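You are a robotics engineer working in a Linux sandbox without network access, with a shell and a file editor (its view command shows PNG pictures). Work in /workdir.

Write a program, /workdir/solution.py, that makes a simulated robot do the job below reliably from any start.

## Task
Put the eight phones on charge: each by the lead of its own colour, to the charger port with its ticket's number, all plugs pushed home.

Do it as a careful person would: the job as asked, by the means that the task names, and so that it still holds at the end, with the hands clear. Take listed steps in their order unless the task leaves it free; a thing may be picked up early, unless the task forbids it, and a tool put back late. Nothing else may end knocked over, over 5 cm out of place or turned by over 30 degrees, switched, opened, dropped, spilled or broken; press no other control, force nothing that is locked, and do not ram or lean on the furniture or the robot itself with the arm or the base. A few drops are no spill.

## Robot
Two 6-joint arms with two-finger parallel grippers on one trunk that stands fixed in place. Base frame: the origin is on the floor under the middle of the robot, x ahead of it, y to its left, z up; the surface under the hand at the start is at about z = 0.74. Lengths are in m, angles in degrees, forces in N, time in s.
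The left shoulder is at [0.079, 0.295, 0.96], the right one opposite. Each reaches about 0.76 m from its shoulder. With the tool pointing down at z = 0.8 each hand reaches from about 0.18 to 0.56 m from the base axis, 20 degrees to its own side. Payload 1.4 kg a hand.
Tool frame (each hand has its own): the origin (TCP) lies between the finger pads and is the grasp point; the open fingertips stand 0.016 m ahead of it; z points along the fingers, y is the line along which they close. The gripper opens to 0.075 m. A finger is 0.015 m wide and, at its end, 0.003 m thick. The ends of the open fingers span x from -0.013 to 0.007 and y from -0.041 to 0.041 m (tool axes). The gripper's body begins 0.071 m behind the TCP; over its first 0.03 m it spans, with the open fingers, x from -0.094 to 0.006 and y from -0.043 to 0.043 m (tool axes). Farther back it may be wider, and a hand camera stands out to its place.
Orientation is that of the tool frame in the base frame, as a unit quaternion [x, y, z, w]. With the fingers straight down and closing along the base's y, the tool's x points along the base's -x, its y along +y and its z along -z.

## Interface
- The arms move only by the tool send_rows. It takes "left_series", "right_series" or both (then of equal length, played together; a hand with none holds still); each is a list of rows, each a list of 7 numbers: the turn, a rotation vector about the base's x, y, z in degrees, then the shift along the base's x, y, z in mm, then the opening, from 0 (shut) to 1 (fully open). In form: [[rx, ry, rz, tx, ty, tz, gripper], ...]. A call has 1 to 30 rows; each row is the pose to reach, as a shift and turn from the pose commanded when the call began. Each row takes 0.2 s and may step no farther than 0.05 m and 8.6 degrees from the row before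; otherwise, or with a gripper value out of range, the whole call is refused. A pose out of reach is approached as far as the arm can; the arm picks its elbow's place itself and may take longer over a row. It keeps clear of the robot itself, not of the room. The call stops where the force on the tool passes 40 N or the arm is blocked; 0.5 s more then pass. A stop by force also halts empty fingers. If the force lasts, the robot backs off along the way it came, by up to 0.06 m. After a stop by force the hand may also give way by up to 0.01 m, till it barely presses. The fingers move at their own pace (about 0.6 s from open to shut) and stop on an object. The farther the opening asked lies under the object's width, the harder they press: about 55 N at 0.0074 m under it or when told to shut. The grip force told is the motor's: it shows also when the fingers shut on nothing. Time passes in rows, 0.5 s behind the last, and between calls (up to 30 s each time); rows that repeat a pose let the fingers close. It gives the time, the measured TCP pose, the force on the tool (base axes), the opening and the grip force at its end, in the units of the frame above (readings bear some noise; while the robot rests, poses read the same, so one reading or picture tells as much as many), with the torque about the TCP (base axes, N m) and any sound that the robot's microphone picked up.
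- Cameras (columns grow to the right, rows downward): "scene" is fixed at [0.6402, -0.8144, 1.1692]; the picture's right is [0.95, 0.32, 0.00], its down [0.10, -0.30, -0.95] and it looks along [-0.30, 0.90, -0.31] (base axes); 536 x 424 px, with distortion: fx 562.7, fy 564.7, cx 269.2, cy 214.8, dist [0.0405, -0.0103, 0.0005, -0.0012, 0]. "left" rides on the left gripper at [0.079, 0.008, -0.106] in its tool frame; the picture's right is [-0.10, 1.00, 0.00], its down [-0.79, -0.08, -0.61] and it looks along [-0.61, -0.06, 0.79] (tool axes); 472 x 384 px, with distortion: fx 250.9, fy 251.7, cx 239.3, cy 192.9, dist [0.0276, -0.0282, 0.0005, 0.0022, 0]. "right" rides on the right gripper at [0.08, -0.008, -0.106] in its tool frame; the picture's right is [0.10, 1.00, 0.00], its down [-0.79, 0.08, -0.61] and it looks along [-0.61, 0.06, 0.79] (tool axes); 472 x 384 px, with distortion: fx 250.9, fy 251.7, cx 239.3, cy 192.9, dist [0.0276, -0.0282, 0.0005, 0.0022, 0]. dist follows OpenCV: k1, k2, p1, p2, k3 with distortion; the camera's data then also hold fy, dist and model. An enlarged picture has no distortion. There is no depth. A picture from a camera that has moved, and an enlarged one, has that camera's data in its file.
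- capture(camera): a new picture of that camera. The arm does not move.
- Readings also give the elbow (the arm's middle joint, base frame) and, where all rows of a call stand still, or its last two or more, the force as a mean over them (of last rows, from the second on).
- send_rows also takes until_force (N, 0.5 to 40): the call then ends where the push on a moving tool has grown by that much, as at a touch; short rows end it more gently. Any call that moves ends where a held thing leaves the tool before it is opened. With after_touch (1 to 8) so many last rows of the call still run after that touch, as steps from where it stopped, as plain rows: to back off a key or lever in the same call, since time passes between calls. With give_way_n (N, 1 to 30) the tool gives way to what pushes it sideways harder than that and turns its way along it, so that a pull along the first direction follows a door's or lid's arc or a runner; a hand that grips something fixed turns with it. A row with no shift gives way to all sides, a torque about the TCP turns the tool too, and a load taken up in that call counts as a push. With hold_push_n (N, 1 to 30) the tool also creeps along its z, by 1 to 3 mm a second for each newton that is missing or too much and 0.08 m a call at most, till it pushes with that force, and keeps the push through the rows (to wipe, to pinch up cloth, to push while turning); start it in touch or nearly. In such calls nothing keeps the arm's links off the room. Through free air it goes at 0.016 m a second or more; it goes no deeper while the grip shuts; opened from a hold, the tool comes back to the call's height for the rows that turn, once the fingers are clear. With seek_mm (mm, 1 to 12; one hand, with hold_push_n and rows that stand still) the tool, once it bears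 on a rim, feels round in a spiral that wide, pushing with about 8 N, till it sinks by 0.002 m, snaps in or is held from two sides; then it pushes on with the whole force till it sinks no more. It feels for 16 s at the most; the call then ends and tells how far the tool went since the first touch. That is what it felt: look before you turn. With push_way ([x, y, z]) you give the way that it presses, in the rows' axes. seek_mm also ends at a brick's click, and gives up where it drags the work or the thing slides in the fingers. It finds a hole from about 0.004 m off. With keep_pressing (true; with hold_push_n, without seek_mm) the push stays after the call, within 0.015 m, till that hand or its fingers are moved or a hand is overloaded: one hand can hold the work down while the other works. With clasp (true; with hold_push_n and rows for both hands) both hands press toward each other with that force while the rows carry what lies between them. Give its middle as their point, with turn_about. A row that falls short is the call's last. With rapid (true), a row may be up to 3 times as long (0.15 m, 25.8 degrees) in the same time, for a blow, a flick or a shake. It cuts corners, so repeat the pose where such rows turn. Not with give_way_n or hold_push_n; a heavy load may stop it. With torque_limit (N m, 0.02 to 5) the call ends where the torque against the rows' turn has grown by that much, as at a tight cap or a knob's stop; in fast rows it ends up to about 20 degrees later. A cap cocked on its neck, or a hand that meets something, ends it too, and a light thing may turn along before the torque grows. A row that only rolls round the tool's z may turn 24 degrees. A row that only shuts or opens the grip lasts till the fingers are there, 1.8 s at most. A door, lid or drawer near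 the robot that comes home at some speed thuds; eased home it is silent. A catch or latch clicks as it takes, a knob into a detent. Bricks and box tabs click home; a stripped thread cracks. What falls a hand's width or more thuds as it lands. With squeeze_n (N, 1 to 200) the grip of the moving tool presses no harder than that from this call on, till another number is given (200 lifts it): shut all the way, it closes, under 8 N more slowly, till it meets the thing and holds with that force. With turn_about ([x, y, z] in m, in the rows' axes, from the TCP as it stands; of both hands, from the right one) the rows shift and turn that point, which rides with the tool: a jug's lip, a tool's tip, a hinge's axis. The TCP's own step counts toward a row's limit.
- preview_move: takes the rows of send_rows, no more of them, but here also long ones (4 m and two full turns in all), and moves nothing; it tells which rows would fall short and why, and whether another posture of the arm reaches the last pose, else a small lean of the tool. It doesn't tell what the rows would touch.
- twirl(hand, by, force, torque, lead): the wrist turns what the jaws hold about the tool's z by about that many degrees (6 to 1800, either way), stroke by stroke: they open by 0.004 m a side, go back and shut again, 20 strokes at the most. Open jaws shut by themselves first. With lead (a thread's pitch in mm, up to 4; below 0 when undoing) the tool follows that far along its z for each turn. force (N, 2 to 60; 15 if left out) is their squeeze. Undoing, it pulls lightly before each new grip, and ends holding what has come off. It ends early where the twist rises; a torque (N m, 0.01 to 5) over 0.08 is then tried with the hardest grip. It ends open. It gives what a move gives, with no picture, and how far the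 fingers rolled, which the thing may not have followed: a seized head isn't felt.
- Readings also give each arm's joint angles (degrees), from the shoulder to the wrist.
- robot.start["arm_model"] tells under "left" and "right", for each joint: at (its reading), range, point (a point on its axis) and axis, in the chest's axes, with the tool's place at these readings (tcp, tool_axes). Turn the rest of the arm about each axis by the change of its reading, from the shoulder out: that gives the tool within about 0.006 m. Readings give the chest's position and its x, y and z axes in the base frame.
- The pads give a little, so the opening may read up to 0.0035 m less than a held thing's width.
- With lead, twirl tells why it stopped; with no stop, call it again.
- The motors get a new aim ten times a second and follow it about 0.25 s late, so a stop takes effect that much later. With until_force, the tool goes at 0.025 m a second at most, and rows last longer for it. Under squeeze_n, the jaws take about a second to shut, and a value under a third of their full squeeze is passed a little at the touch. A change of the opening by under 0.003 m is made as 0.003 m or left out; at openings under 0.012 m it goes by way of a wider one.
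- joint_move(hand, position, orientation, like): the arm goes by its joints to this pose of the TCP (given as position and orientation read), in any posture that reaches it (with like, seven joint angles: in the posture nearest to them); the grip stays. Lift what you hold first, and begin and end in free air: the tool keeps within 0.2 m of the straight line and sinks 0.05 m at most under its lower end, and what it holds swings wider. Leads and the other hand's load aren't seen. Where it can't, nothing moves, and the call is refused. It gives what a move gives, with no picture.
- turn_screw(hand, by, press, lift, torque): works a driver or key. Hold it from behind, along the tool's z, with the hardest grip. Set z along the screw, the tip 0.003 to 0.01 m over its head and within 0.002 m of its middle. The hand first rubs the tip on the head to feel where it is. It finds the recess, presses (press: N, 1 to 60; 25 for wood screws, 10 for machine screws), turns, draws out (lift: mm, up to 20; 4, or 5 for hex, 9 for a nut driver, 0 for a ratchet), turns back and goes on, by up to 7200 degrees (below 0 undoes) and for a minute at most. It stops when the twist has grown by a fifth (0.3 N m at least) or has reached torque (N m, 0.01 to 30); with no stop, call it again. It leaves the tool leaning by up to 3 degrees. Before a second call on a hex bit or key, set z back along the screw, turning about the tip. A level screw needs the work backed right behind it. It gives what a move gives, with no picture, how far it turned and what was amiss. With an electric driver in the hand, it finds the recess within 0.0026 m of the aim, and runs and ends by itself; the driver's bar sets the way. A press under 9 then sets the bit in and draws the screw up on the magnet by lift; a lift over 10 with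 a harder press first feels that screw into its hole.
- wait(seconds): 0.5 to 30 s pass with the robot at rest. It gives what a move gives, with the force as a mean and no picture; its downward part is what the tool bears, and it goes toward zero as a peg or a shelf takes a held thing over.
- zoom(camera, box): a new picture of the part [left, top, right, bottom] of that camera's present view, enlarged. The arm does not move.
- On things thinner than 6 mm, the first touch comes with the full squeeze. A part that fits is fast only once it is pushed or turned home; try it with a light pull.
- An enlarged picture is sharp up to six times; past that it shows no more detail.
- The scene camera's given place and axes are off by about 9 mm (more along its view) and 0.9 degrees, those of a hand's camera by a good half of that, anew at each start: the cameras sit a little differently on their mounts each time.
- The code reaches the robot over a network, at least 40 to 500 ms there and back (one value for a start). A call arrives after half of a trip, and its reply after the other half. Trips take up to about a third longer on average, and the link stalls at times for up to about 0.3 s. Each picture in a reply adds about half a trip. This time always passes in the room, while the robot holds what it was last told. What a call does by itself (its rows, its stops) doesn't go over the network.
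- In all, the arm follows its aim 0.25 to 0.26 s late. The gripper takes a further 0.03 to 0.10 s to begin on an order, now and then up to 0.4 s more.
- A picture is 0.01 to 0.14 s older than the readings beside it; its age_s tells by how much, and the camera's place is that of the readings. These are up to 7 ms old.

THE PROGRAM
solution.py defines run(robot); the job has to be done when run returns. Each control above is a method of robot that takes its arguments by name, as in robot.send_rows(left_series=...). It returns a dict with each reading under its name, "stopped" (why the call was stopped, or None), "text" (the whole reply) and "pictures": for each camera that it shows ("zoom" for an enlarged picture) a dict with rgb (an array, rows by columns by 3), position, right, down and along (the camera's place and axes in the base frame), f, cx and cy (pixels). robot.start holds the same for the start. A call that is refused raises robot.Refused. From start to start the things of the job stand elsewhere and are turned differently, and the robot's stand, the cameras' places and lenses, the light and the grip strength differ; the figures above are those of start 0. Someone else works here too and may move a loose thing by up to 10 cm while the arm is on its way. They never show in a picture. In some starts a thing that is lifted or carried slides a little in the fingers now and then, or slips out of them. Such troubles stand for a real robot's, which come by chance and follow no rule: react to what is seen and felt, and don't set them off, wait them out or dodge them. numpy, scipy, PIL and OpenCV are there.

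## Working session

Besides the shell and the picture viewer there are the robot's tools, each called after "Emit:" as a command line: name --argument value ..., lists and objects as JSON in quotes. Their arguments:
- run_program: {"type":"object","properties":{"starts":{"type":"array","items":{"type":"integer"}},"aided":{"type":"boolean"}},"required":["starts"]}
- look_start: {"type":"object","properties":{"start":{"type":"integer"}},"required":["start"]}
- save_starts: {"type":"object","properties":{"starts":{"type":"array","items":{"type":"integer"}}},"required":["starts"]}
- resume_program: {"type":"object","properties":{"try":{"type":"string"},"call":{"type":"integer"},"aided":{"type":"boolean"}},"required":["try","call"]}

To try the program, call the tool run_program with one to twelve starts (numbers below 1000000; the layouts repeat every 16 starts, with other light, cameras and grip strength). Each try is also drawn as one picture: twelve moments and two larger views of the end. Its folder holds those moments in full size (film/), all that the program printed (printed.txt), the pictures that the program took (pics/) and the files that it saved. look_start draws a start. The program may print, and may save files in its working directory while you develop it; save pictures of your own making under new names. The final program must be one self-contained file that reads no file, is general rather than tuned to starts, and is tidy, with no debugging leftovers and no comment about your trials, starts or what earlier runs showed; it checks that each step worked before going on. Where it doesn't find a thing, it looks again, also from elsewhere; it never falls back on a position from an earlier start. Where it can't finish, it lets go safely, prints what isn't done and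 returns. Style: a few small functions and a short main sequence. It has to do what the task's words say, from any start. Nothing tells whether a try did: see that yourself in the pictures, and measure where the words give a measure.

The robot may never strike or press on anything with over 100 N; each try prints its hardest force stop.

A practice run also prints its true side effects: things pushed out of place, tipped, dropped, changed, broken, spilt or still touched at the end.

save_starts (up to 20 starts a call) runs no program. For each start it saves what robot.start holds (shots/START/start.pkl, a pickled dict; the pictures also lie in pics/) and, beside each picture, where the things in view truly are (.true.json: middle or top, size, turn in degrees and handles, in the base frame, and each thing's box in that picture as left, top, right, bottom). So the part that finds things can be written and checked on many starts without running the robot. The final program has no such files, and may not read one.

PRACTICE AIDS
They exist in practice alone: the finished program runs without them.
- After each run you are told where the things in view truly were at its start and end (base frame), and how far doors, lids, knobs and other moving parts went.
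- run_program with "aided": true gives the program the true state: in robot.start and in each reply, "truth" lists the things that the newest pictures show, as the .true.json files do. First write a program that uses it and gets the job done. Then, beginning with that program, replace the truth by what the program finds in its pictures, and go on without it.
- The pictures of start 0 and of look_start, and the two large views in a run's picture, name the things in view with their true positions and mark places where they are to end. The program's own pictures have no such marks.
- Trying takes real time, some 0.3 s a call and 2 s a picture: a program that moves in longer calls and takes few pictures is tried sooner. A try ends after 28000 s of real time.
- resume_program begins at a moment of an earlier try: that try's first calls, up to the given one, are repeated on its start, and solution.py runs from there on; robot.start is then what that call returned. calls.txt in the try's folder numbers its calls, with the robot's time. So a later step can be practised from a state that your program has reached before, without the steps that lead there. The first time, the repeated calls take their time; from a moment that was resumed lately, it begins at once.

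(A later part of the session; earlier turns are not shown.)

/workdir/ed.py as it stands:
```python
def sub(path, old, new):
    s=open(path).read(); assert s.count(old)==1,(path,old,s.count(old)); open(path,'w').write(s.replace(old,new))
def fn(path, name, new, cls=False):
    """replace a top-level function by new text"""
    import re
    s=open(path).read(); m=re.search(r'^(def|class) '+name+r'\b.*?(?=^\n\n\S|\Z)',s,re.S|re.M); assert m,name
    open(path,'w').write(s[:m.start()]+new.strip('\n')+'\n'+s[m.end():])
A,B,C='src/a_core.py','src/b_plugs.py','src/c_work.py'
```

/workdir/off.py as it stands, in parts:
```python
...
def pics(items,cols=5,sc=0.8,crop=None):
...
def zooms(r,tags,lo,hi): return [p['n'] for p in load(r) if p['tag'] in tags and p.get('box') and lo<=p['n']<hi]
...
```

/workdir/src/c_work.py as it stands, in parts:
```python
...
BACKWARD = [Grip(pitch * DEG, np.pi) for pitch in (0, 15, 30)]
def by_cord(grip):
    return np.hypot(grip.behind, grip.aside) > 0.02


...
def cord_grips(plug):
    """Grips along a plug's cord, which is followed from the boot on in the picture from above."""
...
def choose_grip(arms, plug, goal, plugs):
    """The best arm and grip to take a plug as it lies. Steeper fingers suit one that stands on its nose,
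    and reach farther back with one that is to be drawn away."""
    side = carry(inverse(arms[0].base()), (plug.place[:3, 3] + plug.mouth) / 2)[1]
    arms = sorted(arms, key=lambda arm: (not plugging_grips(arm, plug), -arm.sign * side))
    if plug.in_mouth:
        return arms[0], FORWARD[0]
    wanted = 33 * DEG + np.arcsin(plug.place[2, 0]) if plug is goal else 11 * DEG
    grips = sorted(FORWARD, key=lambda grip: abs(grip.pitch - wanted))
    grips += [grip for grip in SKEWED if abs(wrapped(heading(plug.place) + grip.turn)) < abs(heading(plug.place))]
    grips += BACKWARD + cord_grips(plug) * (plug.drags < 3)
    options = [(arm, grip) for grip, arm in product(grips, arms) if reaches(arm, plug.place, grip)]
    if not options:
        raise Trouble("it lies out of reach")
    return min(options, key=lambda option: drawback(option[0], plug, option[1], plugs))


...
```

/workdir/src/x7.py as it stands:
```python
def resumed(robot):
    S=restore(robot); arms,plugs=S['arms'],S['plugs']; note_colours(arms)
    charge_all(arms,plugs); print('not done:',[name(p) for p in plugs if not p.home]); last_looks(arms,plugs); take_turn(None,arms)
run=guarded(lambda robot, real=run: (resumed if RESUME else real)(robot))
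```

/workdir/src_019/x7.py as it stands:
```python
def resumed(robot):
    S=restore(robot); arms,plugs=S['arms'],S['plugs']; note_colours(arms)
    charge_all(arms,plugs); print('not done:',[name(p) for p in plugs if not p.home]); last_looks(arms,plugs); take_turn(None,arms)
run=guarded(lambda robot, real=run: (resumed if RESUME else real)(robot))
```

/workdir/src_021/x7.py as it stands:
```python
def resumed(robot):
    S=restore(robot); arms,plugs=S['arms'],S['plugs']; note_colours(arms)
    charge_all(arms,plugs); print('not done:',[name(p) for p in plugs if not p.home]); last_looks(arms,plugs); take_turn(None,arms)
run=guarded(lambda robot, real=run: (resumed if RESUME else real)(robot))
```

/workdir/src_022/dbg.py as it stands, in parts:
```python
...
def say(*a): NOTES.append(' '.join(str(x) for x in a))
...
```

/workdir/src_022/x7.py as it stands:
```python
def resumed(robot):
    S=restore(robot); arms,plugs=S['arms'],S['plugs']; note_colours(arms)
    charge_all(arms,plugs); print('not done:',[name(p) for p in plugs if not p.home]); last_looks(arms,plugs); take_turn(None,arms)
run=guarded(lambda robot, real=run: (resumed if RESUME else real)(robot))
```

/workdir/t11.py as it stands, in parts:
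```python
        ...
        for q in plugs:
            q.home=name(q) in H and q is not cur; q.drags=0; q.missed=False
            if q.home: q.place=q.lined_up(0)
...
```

Emit:
run_program --starts '[64,65,83,87,88,89]'

```text
start 64: the program ran to its end; ended at 273 s after 186 calls; force stops 0; side effects: none; picture: runs/022_start64/film.png
truly, at the start (base frame, m): red charging lead middle [0.295, 0.291, 0.743]; red wide plug middle [0.373, 0.329, 0.745], turned -76.0 degrees; red slim plug middle [0.381, 0.29, 0.745], turned -77.0 degrees; yellow charging lead middle [0.359, 0.176, 0.742]; yellow wide plug middle [0.446, 0.183, 0.745], turned -99.0 degrees; yellow slim plug middle [0.439, 0.144, 0.744], turned -99.0 degrees; blue charging lead middle [0.274, 0.461, 0.742]; blue wide plug middle [0.358, 0.437, 0.745], turned -120.0 degrees; blue slim plug middle [0.337, 0.403, 0.744], turned -119.0 degrees; white charging lead middle [0.343, 0.011, 0.742]; white wide plug middle [0.429, 0.022, 0.745], turned -96.0 degrees; white slim plug middle [0.424, -0.017, 0.744], turned -96.0 degrees; green charging lead middle [0.379, 0.292, 0.742]; green wide plug middle [0.465, 0.305, 0.745], turned -95.0 degrees; green slim plug middle [0.461, 0.265, 0.744], turned -95.0 degrees; pink charging lead middle [0.376, 0.092, 0.742]
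truly, at the end (base frame, m): red charging lead middle [0.295, 0.291, 0.743]; red wide plug middle [0.373, 0.328, 0.745], turned -79.0 degrees; red slim plug middle [0.381, 0.29, 0.745], turned -77.0 degrees; yellow charging lead middle [0.359, 0.176, 0.742]; yellow wide plug middle [0.446, 0.183, 0.745], turned -99.0 degrees; yellow slim plug middle [0.439, 0.144, 0.744], turned -99.0 degrees; blue charging lead middle [0.4, 0.427, 0.747]; blue wide plug middle [0.504, 0.426, 0.76], turned -90.0 degrees; blue slim plug middle [0.414, 0.333, 0.744], turned -151.0 degrees; white charging lead middle [0.409, 0.012, 0.747]; white wide plug middle [0.504, 0.016, 0.76], turned -90.0 degrees; white slim plug middle [0.471, -0.045, 0.744], turned -113.0 degrees; green charging lead middle [0.379, 0.292, 0.742]; green wide plug middle [0.465, 0.305, 0.745], turned -95.0 degrees; green slim plug middle [0.461, 0.265, 0.744], turned -95.0 degrees; pink charging lead middle [0.412, 0.093, 0.747]
EXC TypeError("can't multiply sequence by non-int of type 'numpy.bool'")

start 65: the program ran to its end; ended at 277 s after 186 calls; force stops 0; side effects: none; picture: runs/022_start65/film.png
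truly, at the start (base frame, m): red charging lead middle [0.339, 0.297, 0.742]; red wide plug middle [0.426, 0.306, 0.745], turned -97.0 degrees; red slim plug middle [0.42, 0.266, 0.744], turned -97.0 degrees; yellow charging lead middle [0.378, 0.129, 0.742]; yellow wide plug middle [0.466, 0.129, 0.745], turned -103.0 degrees; yellow slim plug middle [0.455, 0.09, 0.744], turned -103.0 degrees; blue charging lead middle [0.298, 0.31, 0.744]; blue wide plug middle [0.353, 0.372, 0.745], turned -60.0 degrees; blue slim plug middle [0.38, 0.343, 0.745], turned -56.0 degrees; white charging lead middle [0.324, -0.046, 0.742]; white wide plug middle [0.409, -0.026, 0.745], turned -90.0 degrees; white slim plug middle [0.408, -0.066, 0.744], turned -90.0 degrees; green charging lead middle [0.295, 0.15, 0.743]; green wide plug middle [0.382, 0.161, 0.745], turned -96.0 degrees; green slim plug middle [0.376, 0.121, 0.745], turned -95.0 degrees; pink charging lead middle [0.376, 0.01, 0.742]
truly, at the end (base frame, m): red charging lead middle [0.339, 0.297, 0.742]; red wide plug middle [0.426, 0.306, 0.745], turned -97.0 degrees; red slim plug middle [0.42, 0.266, 0.744], turned -97.0 degrees; yellow charging lead middle [0.378, 0.129, 0.742]; yellow wide plug middle [0.466, 0.129, 0.745], turned -103.0 degrees; yellow slim plug middle [0.455, 0.09, 0.744], turned -103.0 degrees; blue charging lead middle [0.408, 0.374, 0.747]; blue wide plug middle [0.504, 0.376, 0.76], turned -90.0 degrees; blue slim plug middle [0.46, 0.308, 0.744], turned -121.0 degrees; white charging lead middle [0.408, -0.037, 0.747]; white wide plug middle [0.504, -0.034, 0.76], turned -90.0 degrees; white slim plug middle [0.464, -0.1, 0.744], turned -118.0 degrees; green charging lead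 middle [0.295, 0.15, 0.743]; green wide plug middle [0.382, 0.161, 0.745], turned -96.0 degrees; green slim plug middle [0.376, 0.121, 0.745], turned -95.0 degrees; pink charging lead middle [0.413, 0.042, 0.747]
EXC TypeError("can't multiply sequence by non-int of type 'numpy.bool'")

start 83: the program ran to its end; ended at 375 s after 289 calls; force stops 0; side effects: none; picture: runs/022_start83/film.png
truly, at the start (base frame, m): red charging lead middle [0.287, 0.333, 0.743]; red wide plug middle [0.371, 0.359, 0.745], turned -86.0 degrees; red slim plug middle [0.372, 0.319, 0.745], turned -86.0 degrees; yellow charging lead middle [0.366, 0.184, 0.742]; yellow wide plug middle [0.453, 0.191, 0.745], turned -99.0 degrees; yellow slim plug middle [0.446, 0.152, 0.744], turned -99.0 degrees; blue charging lead middle [0.302, 0.434, 0.742]; blue wide plug middle [0.389, 0.44, 0.745], turned -99.0 degrees; blue slim plug middle [0.381, 0.401, 0.744], turned -99.0 degrees; white charging lead middle [0.296, 0.024, 0.742]; white wide plug middle [0.382, 0.042, 0.745], turned -92.0 degrees; white slim plug middle [0.38, 0.002, 0.744], turned -92.0 degrees; green charging lead middle [0.381, 0.316, 0.742]; green wide plug middle [0.466, 0.336, 0.745], turned -90.0 degrees; green slim plug middle [0.465, 0.296, 0.744], turned -90.0 degrees; pink charging lead middle [0.388, 0.063, 0.742]
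truly, at the end (base frame, m): red charging lead middle [0.287, 0.333, 0.743]; red wide plug middle [0.371, 0.359, 0.745], turned -86.0 degrees; red slim plug middle [0.372, 0.319, 0.745], turned -86.0 degrees; yellow charging lead middle [0.367, 0.185, 0.742]; yellow wide plug middle [0.453, 0.191, 0.745], turned -99.0 degrees; yellow slim plug middle [0.447, 0.153, 0.744], turned -102.0 degrees; blue charging lead middle [0.404, 0.427, 0.747]; blue wide plug middle [0.504, 0.426, 0.76], turned -90.0 degrees; blue slim plug middle [0.447, 0.358, 0.744], turned -122.0 degrees; white charging lead middle [0.412, 0.009, 0.747]; white wide plug middle [0.504, 0.016, 0.76], turned -90.0 degrees; white slim plug middle [0.483, -0.032, 0.744], turned -102.0 degrees; green charging lead middle [0.381, 0.316, 0.742]; green wide plug middle [0.466, 0.336, 0.745], turned -90.0 degrees; green slim plug middle [0.465, 0.296, 0.744], turned -90.0 degrees; pink charging lead middle [0.451, 0.04, 0.773]
EXC TypeError("can't multiply sequence by non-int of type 'numpy.bool'")

start 87: the program ran to its end; ended at 405 s after 272 calls; force stops 0; side effects: none; picture: runs/022_start87/film.png
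truly, at the start (base frame, m): red charging lead middle [0.311, 0.274, 0.742]; red wide plug middle [0.392, 0.306, 0.745], turned -81.0 degrees; red slim plug middle [0.397, 0.267, 0.744], turned -81.0 degrees; yellow charging lead middle [0.324, 0.091, 0.742]; yellow wide plug middle [0.399, 0.136, 0.745], turned -72.0 degrees; yellow slim plug middle [0.41, 0.098, 0.744], turned -72.0 degrees; blue charging lead middle [0.319, 0.412, 0.742]; blue wide plug middle [0.403, 0.392, 0.745], turned -117.0 degrees; blue slim plug middle [0.384, 0.357, 0.744], turned -117.0 degrees; white charging lead middle [0.262, -0.024, 0.744]; white wide plug middle [0.344, -0.029, 0.745], turned -109.0 degrees; white slim plug middle [0.341, -0.068, 0.744], turned -107.0 degrees; green charging lead middle [0.243, 0.194, 0.742]; green wide plug middle [0.33, 0.198, 0.745], turned -100.0 degrees; green slim plug middle [0.322, 0.159, 0.744], turned -100.0 degrees; pink charging lead middle [0.259, 0.03, 0.744]
truly, at the end (base frame, m): red charging lead middle [0.305, 0.26, 0.742]; red wide plug middle [0.386, 0.293, 0.745], turned -83.0 degrees; red slim plug middle [0.393, 0.231, 0.744], turned -98.0 degrees; yellow charging lead middle [0.324, 0.091, 0.742]; yellow wide plug middle [0.399, 0.136, 0.745], turned -72.0 degrees; yellow slim plug middle [0.41, 0.098, 0.744], turned -72.0 degrees; blue charging lead middle [0.353, 0.39, 0.747]; blue wide plug middle [0.454, 0.376, 0.76], turned -90.0 degrees; blue slim plug middle [0.39, 0.328, 0.744], turned -116.0 degrees; white charging lead middle [0.357, -0.007, 0.746]; white wide plug middle [0.454, -0.034, 0.76], turned -90.0 degrees; white slim plug middle [0.343, -0.096, 0.744], turned -167.0 degrees; green charging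 lead middle [0.243, 0.194, 0.742]; green wide plug middle [0.33, 0.198, 0.745], turned -100.0 degrees; green slim plug middle [0.322, 0.159, 0.744], turned -100.0 degrees; pink charging lead middle [0.366, 0.031, 0.748]
EXC TypeError("can't multiply sequence by non-int of type 'numpy.bool'")

start 88: the program ran to its end; ended at 579 s after 407 calls; force stops 0; side effects: none; picture: runs/022_start88/film.png
truly, at the start (base frame, m): red charging lead middle [0.257, 0.302, 0.742]; red wide plug middle [0.344, 0.308, 0.745], turned -99.0 degrees; red slim plug middle [0.337, 0.269, 0.744], turned -99.0 degrees; yellow charging lead middle [0.301, 0.188, 0.745]; yellow wide plug middle [0.39, 0.159, 0.745], turned -123.0 degrees; yellow slim plug middle [0.335, 0.104, 0.744], turned -141.0 degrees; blue charging lead middle [0.34, 0.348, 0.742]; blue wide plug middle [0.409, 0.398, 0.745], turned -64.0 degrees; blue slim plug middle [0.426, 0.362, 0.744], turned -64.0 degrees; white charging lead middle [0.26, -0.028, 0.742]; white wide plug middle [0.347, -0.019, 0.745], turned -97.0 degrees; white slim plug middle [0.341, -0.058, 0.744], turned -97.0 degrees; green charging lead middle [0.304, 0.218, 0.742]; green wide plug middle [0.389, 0.235, 0.745], turned -90.0 degrees; green slim plug middle [0.387, 0.195, 0.744], turned -92.0 degrees; pink charging lead middle [0.336, 0.014, 0.742]
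truly, at the end (base frame, m): red charging lead middle [0.404, 0.341, 0.782]; red wide plug middle [0.454, 0.294, 0.76], turned -90.0 degrees; red slim plug middle [0.497, 0.348, 0.798], turned -90.0 degrees; yellow charging lead middle [0.301, 0.188, 0.745]; yellow wide plug middle [0.39, 0.159, 0.745], turned -123.0 degrees; yellow slim plug middle [0.335, 0.104, 0.744], turned -141.0 degrees; blue charging lead middle [0.362, 0.372, 0.747]; blue wide plug middle [0.454, 0.376, 0.76], turned -90.0 degrees; blue slim plug middle [0.427, 0.32, 0.744], turned -106.0 degrees; white charging lead middle [0.357, -0.041, 0.747]; white wide plug middle [0.454, -0.034, 0.76], turned -90.0 degrees; white slim plug middle [0.414, -0.105, 0.744], turned -117.0 degrees; green charging lead middle [0.304, 0.218, 0.742]; green wide plug middle [0.389, 0.235, 0.745], turned -90.0 degrees; green slim plug middle [0.387, 0.195, 0.744], turned -92.0 degrees; pink charging lead middle [0.399, -0.018, 0.77]
EXC TypeError("can't multiply sequence by non-int of type 'numpy.bool'")

start 89: the program ran to its end; ended at 501 s after 280 calls; force stops 0; side effects: none; picture: runs/022_start89/film.png
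truly, at the start (base frame, m): red charging lead middle [0.238, 0.357, 0.742]; red wide plug middle [0.323, 0.376, 0.745], turned -90.0 degrees; red slim plug middle [0.322, 0.336, 0.744], turned -90.0 degrees; yellow charging lead middle [0.325, 0.248, 0.742]; yellow wide plug middle [0.41, 0.231, 0.745], turned -115.0 degrees; yellow slim plug middle [0.392, 0.195, 0.744], turned -115.0 degrees; blue charging lead middle [0.3, 0.506, 0.742]; blue wide plug middle [0.384, 0.485, 0.745], turned -117.0 degrees; blue slim plug middle [0.365, 0.45, 0.744], turned -117.0 degrees; white charging lead middle [0.34, 0.055, 0.742]; white wide plug middle [0.426, 0.07, 0.745], turned -93.0 degrees; white slim plug middle [0.423, 0.03, 0.744], turned -93.0 degrees; green charging lead middle [0.355, 0.337, 0.742]; green wide plug middle [0.423, 0.384, 0.745], turned -108.0 degrees; green slim plug middle [0.41, 0.347, 0.744], turned -108.0 degrees; pink charging lead middle [0.265, 0.116, 0.742]
truly, at the end (base frame, m): red charging lead middle [0.229, 0.362, 0.742]; red wide plug middle [0.319, 0.376, 0.745], turned -94.0 degrees; red slim plug middle [0.306, 0.327, 0.745], turned -96.0 degrees; yellow charging lead middle [0.324, 0.246, 0.742]; yellow wide plug middle [0.411, 0.23, 0.745], turned -112.0 degrees; yellow slim plug middle [0.392, 0.195, 0.744], turned -115.0 degrees; blue charging lead middle [0.359, 0.471, 0.747]; blue wide plug middle [0.454, 0.476, 0.76], turned -90.0 degrees; blue slim plug middle [0.419, 0.414, 0.744], turned -113.0 degrees; white charging lead middle [0.359, 0.062, 0.747]; white wide plug middle [0.455, 0.066, 0.76], turned -90.0 degrees; white slim plug middle [0.427, 0.028, 0.744], turned -93.0 degrees; green charging lead middle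 [0.348, 0.325, 0.742]; green wide plug middle [0.389, 0.391, 0.745], turned -92.0 degrees; green slim plug middle [0.409, 0.344, 0.744], turned -98.0 degrees; pink charging lead middle [0.357, 0.156, 0.747]
EXC TypeError("can't multiply sequence by non-int of type 'numpy.bool'")
```

```bash
cd /workdir && python3 - <<'E'
from ed import *
sub(C,"    grips += BACKWARD + cord_grips(plug) * (plug.drags < 3)\n","    grips += BACKWARD + (cord_grips(plug) if plug.drags < 3 else [])\n")
E
grep -n "\] \* (\|) \* (" src/[abc]_*.py | grep -v "np\.\|0\.[0-9]" | head; python3 summ.py 022_start64 022_start65 022_start83 022_start87 022_start88 022_start89 | cut -c1-400 | grep -v "^\s*$" | sed 's/<Traceback.*//' ; cat mock.py | head -50
```

```text
src/b_plugs.py:144:                points.append(shape.body[first] * (1 - part) + shape.body[second] * part)
src/c_work.py:262:        crosses = any(other.twin.home and (other.lane - plug.lane) * (other.lane - plug.middle()[1]) < 0 for other in others)
## 022_start64
 bluW pinW whiW purW [168] oraW S.89 G0/6/30r11 w4.0 PUT(-107,-280,0,r0)
[180] oraW:0.4 S.9 C.92 
## 022_start65
 bluW pinW whiW purW [168] oraW S.88 G0/0/86r16 w1.3 PUT(-87,-312,-10,r0)
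[180] oraW:0.4 S.87 C.99 
## 022_start83
 bluW [73] whiW S.86 H1.0 L.99 w15.8 SNAG12 h.84 h.84 P20!
 (purW) pinW purW oraW pinS:0.8 (oraS:0.9) [235] purS:0.8 S.74 C.65 G0/-60/42r9 w1.6 PUT(-68,-244,-19,r0)
 oraS:1.0 [283] purS:1.2 S.91 C1.0 
## 022_start87
[44] bluS>bluW S.88 G12/0/4 H.93 L1.0 w11.7 PUT(-91,231,-45,r0)
 bluW [89] redS>redW S.85 G12/0/4 H1.0 L.99 w11.7 PUT(-57,137,-15,r0)
[105] redW S.84 G0/-3/38r11 w1.2 PUT(-97,192,10,r0)
 pinW (oraW) (purS>purW) whiW [186] purS>purW S.86 G12/0/4 H1.0 L1.0 w11.7 PUT(-47,-253,-15,r0)
 purW oraW [265] redW:0.4 S.86 C.98 
## 022_start88
[44] bluS>bluW S.88 G12/0/4 H1.0 L1.0 w12.0 PUT(-47,240,0,r0)
 bluW [90] redW S.89 H1.0 L1.0 w15.8 h.95 h.91 P24[-2.7,2.8,3.6] <[123] ['stopped in row 4 : the arm was blocked> h.82 P20!
 pinW [169] whiW S.82 H.9 L.92 w15.8 h.9 h.91 P24[-1.2,-6.5,2.0] h.91 P20!
 purW oraW pinS:0.7 redS:0.8 (oraS:0.9) [348] purS:0.9 S.81 <BACK oraS False> G0/9/30r11 w3.8 PUT(-106,-342,-70,r0)
[364] oraS:1.2 S.9 C1.0
[364] purS:0.9 S.73 C.89 H1.0^-2 L1.0 w11.8 h.99 h.94 P22!
[401] oraS:1.2 S.87 C.94 
## 022_start89
 bluW pinW (whiW) [106] purW S.89 <BACK whiW False> H.98 L.95 w15.8 h.78 h.91 P20!
 purW [174] oraW S.91 H1.0 H1.0 L1.0 w15.8 h.9 [197]short h.9 P20!
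 oraS:0.9 [243] purS:0.9 S.87 G0/-29/52r4 w1.7 PUT(-89,-296,-30,r0)
[255] greW>redW:1.1 S.9 G12/0/4 H.99 L1.0 w15.8 PUT(-81,161,-45,r0)
 (redW) [272] greW>redW:1.1 S.89 
from off import *
import time
L=load('014_start12'); C,W=colours_of(L)
class Rob:
    Refused=KeyError; tag=''; t=0; n=0
    def __init__(s): s.start=fake(12).start; s.arms=[]
r=Rob(); arms=[Arm(r,x) for x in('left','right')]; r.arms=arms
for a in arms:
    p=[p for p in L if p['side']==a.side][-1]; a.state=p['state']; a.colours=C; a.white=W[a.side]
def move(self,*goals,speed=0,rest=0):
    for g in goals: self.joints=self.reach(g)
Arm.move=move; Arm.set_opening=lambda s,w:None
Arm.reading=lambda s,n: np.array(0.0117)
ports=[1,2,0,5,3,4,7,6]
wides=[Plug(l,WIDE,MARKS['port'][ports[l]],ROW[ports[l]]) for l in range(8)]; slims=[Plug(l,SLIM,MARKS['socket'][l],ROW[ports[l]]) for l in range(8)]
for w,s in zip(wides,slims): w.twin,s.twin=s,w; w.home=True; w.place=w.lined_up(0)
plugs=wides+slims
if __name__=='__main__':
  print(inverse(arms[0].base())[:3,3])
  for lead,x,y,yaw in [(2,-0.008,0.268,10),(2,-0.008,0.245,0),(2,-0.02,0.28,0),(0,-0.17,0.2,0),(0,-0.2,0.2,10),(1,-0.2,0.05,215),(1,-0.11,0.05,180),(1,-0.1,0.05,110),(1,-0.1,0.05,-115),(6,-0.1,-0.3,170),(6,-0.015,-0.36,-60),(3,-0.1,-0.1,130),(2,-0.1,0.3,-150),(2,-0.1,0.35,90),(4,-0.02,0.08,80)]:
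    p=slims[lead]; p.place=SLIM.lying(x,y,yaw*DEG); t=time.time()
    try:
        arm,g=choose_grip(arms,p,plugs); NOTES.clear()
        if g!=DIRECT: arm.move(grip_pose(p.place,g,0.001)); put_down(arm,arms,p,g,plugs); release(arm)
        print(NAMES[lead],x,y,yaw,arm.side,round(g.pitch/DEG),round(g.turn/DEG),g.behind,NOTES,round(time.time()-t,2))
    except Trouble as e: print(NAMES[lead],x,y,yaw,e)
    p.bend=0
  for rx in (0.45,0.53):
   for ry in (0.08,0.185):
    for a in arms: a.state[a.RACK][1:3]=rx,ry
    Arm.look=lambda s:None
    bad=[]
    for x,aside,pitch in OUTLOOKS+[(-0.035,0,15)]:
        for y in (-0.33,-0.2,-0.1,0,0.2,0.33):
            try: a,_=look_from(arms,[x,y,0.16 if x<-0.04 else 0.13],pitch*DEG); pp=round(np.arcsin(-a.true_pose()[2,0])/DEG)
            except Trouble: pp=None
            if pp!=pitch: bad.append((x,y,pitch,pp))
    print(rx,ry,bad)
```

```bash
cd /workdir && python3 - <<'E'
from off import *
items=[]
for r,los in (('022_start64',[168,180]),('022_start65',[168,180]),('022_start83',[235,283]),('022_start87',[105,265]),('022_start88',[348,401]),('022_start89',[243,272])):
    ns=[zooms(r,('table',),lo,9999)[0] for lo in los]; items.append((r,ns))
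pics(items,cols=4,sc=0.8)
E
```

```text
(no output)
```

View /workdir/v/a.png

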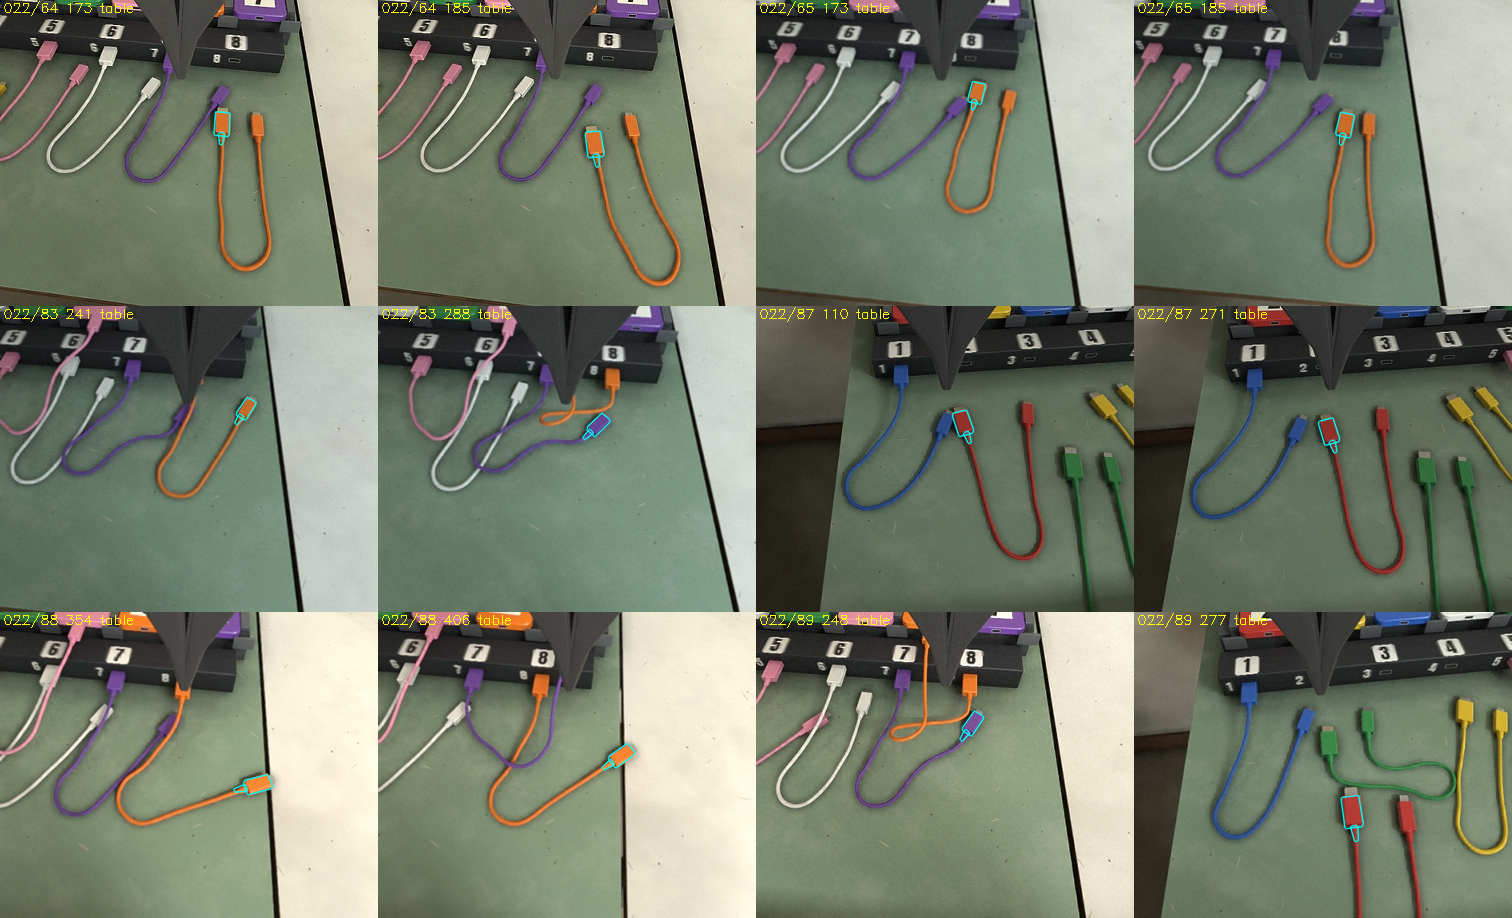

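```bash
cd /workdir && python3 - <<'E'
from ed import *
sub(C,"""        except Trouble:
            say(' TROUBLE', sys.exc_info()[1])  #D
""","""        except (Trouble, ValueError, cv2.error):
            say(' TROUBLE', repr(sys.exc_info()[1])[8:] if sys.exc_info()[0] is Trouble else __import__('traceback').format_exc())  #D
""")
sub(C,"    return np.hypot(grip.behind, grip.aside) > 0.02\n","    return bool(np.hypot(grip.behind, grip.aside) > 0.02)\n")
E
sed -i 's/q.drags=0; q.missed=False/q.drags=np.int64(0); q.missed=np.False_/' t11.py; python3 t11.py 021_start73 | cut -c1-600; ./mk.sh src/x7.py
```

```text
021_start73 207purS 0/-32/51 r5.2 | 253redW 0/0/0 r76.9 | 276redW 0/0/0 r42.2 | 315redS 12/0/4 r112.5! | 336redS 21/0/2 r85.9! | 438pinS 0/0/46 r9.7 | 528greW 0/17/30 r13.1 | 589whiS 0/-6/78 r14.6 | 620bluS 0/0/62 r9.9
```

Emit:
run_program --starts '[64,65,83,87,88,89]'

```text
start 64: the program ran to its end; ended at 984 s after 670 calls; force stops 0; side effects: none; picture: runs/023_start64/film.png
truly, at the start (base frame, m): red charging lead middle [0.295, 0.291, 0.743]; red wide plug middle [0.373, 0.329, 0.745], turned -76.0 degrees; red slim plug middle [0.381, 0.29, 0.745], turned -77.0 degrees; yellow charging lead middle [0.359, 0.176, 0.742]; yellow wide plug middle [0.446, 0.183, 0.745], turned -99.0 degrees; yellow slim plug middle [0.439, 0.144, 0.744], turned -99.0 degrees; blue charging lead middle [0.274, 0.461, 0.742]; blue wide plug middle [0.358, 0.437, 0.745], turned -120.0 degrees; blue slim plug middle [0.337, 0.403, 0.744], turned -119.0 degrees; white charging lead middle [0.343, 0.011, 0.742]; white wide plug middle [0.429, 0.022, 0.745], turned -96.0 degrees; white slim plug middle [0.424, -0.017, 0.744], turned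 -96.0 degrees; green charging lead middle [0.379, 0.292, 0.742]; green wide plug middle [0.465, 0.305, 0.745], turned -95.0 degrees; green slim plug middle [0.461, 0.265, 0.744], turned -95.0 degrees; pink charging lead middle [0.376, 0.092, 0.742]
truly, at the end (base frame, m): red charging lead middle [0.455, 0.392, 0.781]; red wide plug middle [0.504, 0.344, 0.76], turned -90.0 degrees; red slim plug middle [0.547, 0.398, 0.798], turned -90.0 degrees; yellow charging lead middle [0.456, 0.31, 0.779]; yellow wide plug middle [0.504, 0.262, 0.76], turned -90.0 degrees; yellow slim plug middle [0.547, 0.316, 0.798], turned -90.0 degrees; blue charging lead middle [0.464, 0.323, 0.771]; blue wide plug middle [0.504, 0.426, 0.76], turned -89.0 degrees; blue slim plug middle [0.547, 0.234, 0.797], turned -90.0 degrees; white charging lead middle [0.461, 0.094, 0.773]; white wide plug middle [0.505, 0.016, 0.76], turned -90.0 degrees; white slim plug middle [0.547, 0.152, 0.798], turned -90.0 degrees; green charging lead middle [0.47, 0.114, 0.772]; green wide plug middle [0.504, 0.18, 0.76], turned -89.0 degrees; green slim plug middle [0.547, 0.07, 0.797], turned -90.0 degrees; pink charging lead middle [0.45, 0.03, 0.771]
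tries 3 moves 0

start 65: the program ran to its end; ended at 1266 s after 830 calls; force stops 0; side effects: none; picture: runs/023_start65/film.png
truly, at the start (base frame, m): red charging lead middle [0.339, 0.297, 0.742]; red wide plug middle [0.426, 0.306, 0.745], turned -97.0 degrees; red slim plug middle [0.42, 0.266, 0.744], turned -97.0 degrees; yellow charging lead middle [0.378, 0.129, 0.742]; yellow wide plug middle [0.466, 0.129, 0.745], turned -103.0 degrees; yellow slim plug middle [0.455, 0.09, 0.744], turned -103.0 degrees; blue charging lead middle [0.298, 0.31, 0.744]; blue wide plug middle [0.353, 0.372, 0.745], turned -60.0 degrees; blue slim plug middle [0.38, 0.343, 0.745], turned -56.0 degrees; white charging lead middle [0.324, -0.046, 0.742]; white wide plug middle [0.409, -0.026, 0.745], turned -90.0 degrees; white slim plug middle [0.408, -0.066, 0.744], turned -90.0 degrees; green charging lead middle [0.295, 0.15, 0.743]; green wide plug middle [0.382, 0.161, 0.745], turned -96.0 degrees; green slim plug middle [0.376, 0.121, 0.745], turned -95.0 degrees; pink charging lead middle [0.376, 0.01, 0.742]
truly, at the end (base frame, m): red charging lead middle [0.458, 0.345, 0.775]; red wide plug middle [0.504, 0.294, 0.76], turned -90.0 degrees; red slim plug middle [0.547, 0.348, 0.798], turned -90.0 degrees; yellow charging lead middle [0.454, 0.255, 0.768]; yellow wide plug middle [0.504, 0.213, 0.76], turned -94.0 degrees; yellow slim plug middle [0.547, 0.266, 0.797], turned -90.0 degrees; blue charging lead middle [0.464, 0.274, 0.774]; blue wide plug middle [0.504, 0.376, 0.76], turned -90.0 degrees; blue slim plug middle [0.547, 0.184, 0.798], turned -90.0 degrees; white charging lead middle [0.466, 0.043, 0.768]; white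 wide plug middle [0.504, -0.034, 0.76], turned -90.0 degrees; white slim plug middle [0.547, 0.102, 0.798], turned -90.0 degrees; green charging lead middle [0.468, 0.065, 0.778]; green wide plug middle [0.504, 0.13, 0.76], turned -89.0 degrees; green slim plug middle [0.547, 0.02, 0.798], turned -90.0 degrees; pink charging lead middle [0.45, -0.02, 0.771]
tries 11 moves 0

start 83: the program ran to its end; ended at 915 s after 707 calls; force stops 0; side effects: none; picture: runs/023_start83/film.png
truly, at the start (base frame, m): red charging lead middle [0.287, 0.333, 0.743]; red wide plug middle [0.371, 0.359, 0.745], turned -86.0 degrees; red slim plug middle [0.372, 0.319, 0.745], turned -86.0 degrees; yellow charging lead middle [0.366, 0.184, 0.742]; yellow wide plug middle [0.453, 0.191, 0.745], turned -99.0 degrees; yellow slim plug middle [0.446, 0.152, 0.744], turned -99.0 degrees; blue charging lead middle [0.302, 0.434, 0.742]; blue wide plug middle [0.389, 0.44, 0.745], turned -99.0 degrees; blue slim plug middle [0.381, 0.401, 0.744], turned -99.0 degrees; white charging lead middle [0.296, 0.024, 0.742]; white wide plug middle [0.382, 0.042, 0.745], turned -92.0 degrees; white slim plug middle [0.38, 0.002, 0.744], turned -92.0 degrees; green charging lead middle [0.381, 0.316, 0.742]; green wide plug middle [0.466, 0.336, 0.745], turned -90.0 degrees; green slim plug middle [0.465, 0.296, 0.744], turned -90.0 degrees; pink charging lead middle [0.388, 0.063, 0.742]
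truly, at the end (base frame, m): red charging lead middle [0.456, 0.393, 0.779]; red wide plug middle [0.504, 0.344, 0.76], turned -90.0 degrees; red slim plug middle [0.547, 0.398, 0.798], turned -90.0 degrees; yellow charging lead middle [0.456, 0.31, 0.779]; yellow wide plug middle [0.504, 0.262, 0.76], turned -90.0 degrees; yellow slim plug middle [0.547, 0.316, 0.798], turned -90.0 degrees; blue charging lead middle [0.465, 0.323, 0.773]; blue wide plug middle [0.504, 0.426, 0.76], turned -90.0 degrees; blue slim plug middle [0.547, 0.234, 0.798], turned -90.0 degrees; white charging lead middle [0.466, 0.092, 0.769]; white wide plug middle [0.505, 0.016, 0.76], turned -90.0 degrees; white slim plug middle [0.547, 0.152, 0.798], turned -90.0 degrees; green charging lead middle [0.468, 0.114, 0.778]; green wide plug middle [0.504, 0.18, 0.76], turned -90.0 degrees; green slim plug middle [0.547, 0.07, 0.798], turned -90.0 degrees; pink charging lead middle [0.451, 0.039, 0.773]
tries 7 moves 0

start 87: the program ran to its end; ended at 1055 s after 699 calls; force stops 1, the hardest at 40 N; side effects: none; picture: runs/023_start87/film.png
truly, at the start (base frame, m): red charging lead middle [0.311, 0.274, 0.742]; red wide plug middle [0.392, 0.306, 0.745], turned -81.0 degrees; red slim plug middle [0.397, 0.267, 0.744], turned -81.0 degrees; yellow charging lead middle [0.324, 0.091, 0.742]; yellow wide plug middle [0.399, 0.136, 0.745], turned -72.0 degrees; yellow slim plug middle [0.41, 0.098, 0.744], turned -72.0 degrees; blue charging lead middle [0.319, 0.412, 0.742]; blue wide plug middle [0.403, 0.392, 0.745], turned -117.0 degrees; blue slim plug middle [0.384, 0.357, 0.744], turned -117.0 degrees; white charging lead middle [0.262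, -0.024, 0.744]; white wide plug middle [0.344, -0.029, 0.745], turned -109.0 degrees; white slim plug middle [0.341, -0.068, 0.744], turned -107.0 degrees; green charging lead middle [0.243, 0.194, 0.742]; green wide plug middle [0.33, 0.198, 0.745], turned -100.0 degrees; green slim plug middle [0.322, 0.159, 0.744], turned -100.0 degrees; pink charging lead middle [0.259, 0.03, 0.744]
truly, at the end (base frame, m): red charging lead middle [0.406, 0.343, 0.781]; red wide plug middle [0.454, 0.294, 0.76], turned -90.0 degrees; red slim plug middle [0.497, 0.348, 0.798], turned -90.0 degrees; yellow charging lead middle [0.408, 0.261, 0.772]; yellow wide plug middle [0.454, 0.212, 0.76], turned -91.0 degrees; yellow slim plug middle [0.497, 0.266, 0.798], turned -90.0 degrees; blue charging lead middle [0.414, 0.274, 0.777]; blue wide plug middle [0.454, 0.376, 0.76], turned -90.0 degrees; blue slim plug middle [0.497, 0.184, 0.798], turned -90.0 degrees; white charging lead middle [0.409, 0.044, 0.774]; white wide plug middle [0.454, -0.034, 0.759], turned -92.0 degrees; white slim plug middle [0.497, 0.102, 0.798], turned -90.0 degrees; green charging lead middle [0.422, 0.063, 0.771]; green wide plug middle [0.454, 0.13, 0.76], turned -90.0 degrees; green slim plug middle [0.497, 0.02, 0.798], turned -90.0 degrees; pink charging lead middle [0.403, -0.022, 0.762]
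tries 3 moves 0

start 88: the program ran to its end; ended at 992 s after 684 calls; force stops 0; side effects: none; picture: runs/023_start88/film.png
truly, at the start (base frame, m): red charging lead middle [0.257, 0.302, 0.742]; red wide plug middle [0.344, 0.308, 0.745], turned -99.0 degrees; red slim plug middle [0.337, 0.269, 0.744], turned -99.0 degrees; yellow charging lead middle [0.301, 0.188, 0.745]; yellow wide plug middle [0.39, 0.159, 0.745], turned -123.0 degrees; yellow slim plug middle [0.335, 0.104, 0.744], turned -141.0 degrees; blue charging lead middle [0.34, 0.348, 0.742]; blue wide plug middle [0.409, 0.398, 0.745], turned -64.0 degrees; blue slim plug middle [0.426, 0.362, 0.744], turned -64.0 degrees; white charging lead middle [0.26, -0.028, 0.742]; white wide plug middle [0.347, -0.019, 0.745], turned -97.0 degrees; white slim plug middle [0.341, -0.058, 0.744], turned -97.0 degrees; green charging lead middle [0.304, 0.218, 0.742]; green wide plug middle [0.389, 0.235, 0.745], turned -90.0 degrees; green slim plug middle [0.387, 0.195, 0.744], turned -92.0 degrees; pink charging lead middle [0.336, 0.014, 0.742]
truly, at the end (base frame, m): red charging lead middle [0.406, 0.343, 0.781]; red wide plug middle [0.454, 0.294, 0.76], turned -91.0 degrees; red slim plug middle [0.497, 0.348, 0.798], turned -90.0 degrees; yellow charging lead middle [0.408, 0.262, 0.773]; yellow wide plug middle [0.454, 0.212, 0.76], turned -90.0 degrees; yellow slim plug middle [0.497, 0.266, 0.798], turned -90.0 degrees; blue charging lead middle [0.414, 0.273, 0.778]; blue wide plug middle [0.454, 0.376, 0.76], turned -89.0 degrees; blue slim plug middle [0.497, 0.184, 0.798], turned -90.0 degrees; white charging lead middle [0.412, 0.044, 0.772];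 white wide plug middle [0.454, -0.034, 0.76], turned -90.0 degrees; white slim plug middle [0.497, 0.102, 0.797], turned -90.0 degrees; green charging lead middle [0.423, 0.063, 0.771]; green wide plug middle [0.454, 0.13, 0.76], turned -90.0 degrees; green slim plug middle [0.497, 0.02, 0.797], turned -90.0 degrees; pink charging lead middle [0.4, -0.018, 0.771]
tries 3 moves 0

start 89: the program ran to its end; ended at 1554 s after 901 calls; force stops 0; side effects: none; picture: runs/023_start89/film.png
truly, at the start (base frame, m): red charging lead middle [0.238, 0.357, 0.742]; red wide plug middle [0.323, 0.376, 0.745], turned -90.0 degrees; red slim plug middle [0.322, 0.336, 0.744], turned -90.0 degrees; yellow charging lead middle [0.325, 0.248, 0.742]; yellow wide plug middle [0.41, 0.231, 0.745], turned -115.0 degrees; yellow slim plug middle [0.392, 0.195, 0.744], turned -115.0 degrees; blue charging lead middle [0.3, 0.506, 0.742]; blue wide plug middle [0.384, 0.485, 0.745], turned -117.0 degrees; blue slim plug middle [0.365, 0.45, 0.744], turned -117.0 degrees; white charging lead middle [0.34, 0.055, 0.742]; white wide plug middle [0.426, 0.07, 0.745], turned -93.0 degrees; white slim plug middle [0.423, 0.03, 0.744], turned -93.0 degrees; green charging lead middle [0.355, 0.337, 0.742]; green wide plug middle [0.423, 0.384, 0.745], turned -108.0 degrees; green slim plug middle [0.41, 0.347, 0.744], turned -108.0 degrees; pink charging lead middle [0.265, 0.116, 0.742]
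truly, at the end (base frame, m): red charging lead middle [0.412, 0.45, 0.772]; red wide plug middle [0.455, 0.394, 0.76], turned -90.0 degrees; red slim plug middle [0.497, 0.448, 0.798], turned -90.0 degrees; yellow charging lead middle [0.407, 0.358, 0.772]; yellow wide plug middle [0.454, 0.312, 0.76], turned -90.0 degrees; yellow slim plug middle [0.497, 0.366, 0.798], turned -90.0 degrees; blue charging lead middle [0.414, 0.374, 0.776]; blue wide plug middle [0.454, 0.476, 0.76], turned -90.0 degrees; blue slim plug middle [0.497, 0.284, 0.798], turned -90.0 degrees; white charging lead middle [0.423, 0.136, 0.777]; white wide plug middle [0.454, 0.066, 0.76], turned -90.0 degrees; white slim plug middle [0.497, 0.202, 0.797], turned -89.0 degrees; green charging lead middle [0.422, 0.154, 0.767]; green wide plug middle [0.454, 0.23, 0.76], turned -90.0 degrees; green slim plug middle [0.497, 0.12, 0.797], turned -90.0 degrees; pink charging lead middle [0.401, 0.076, 0.78]
tries 8 moves 0
```

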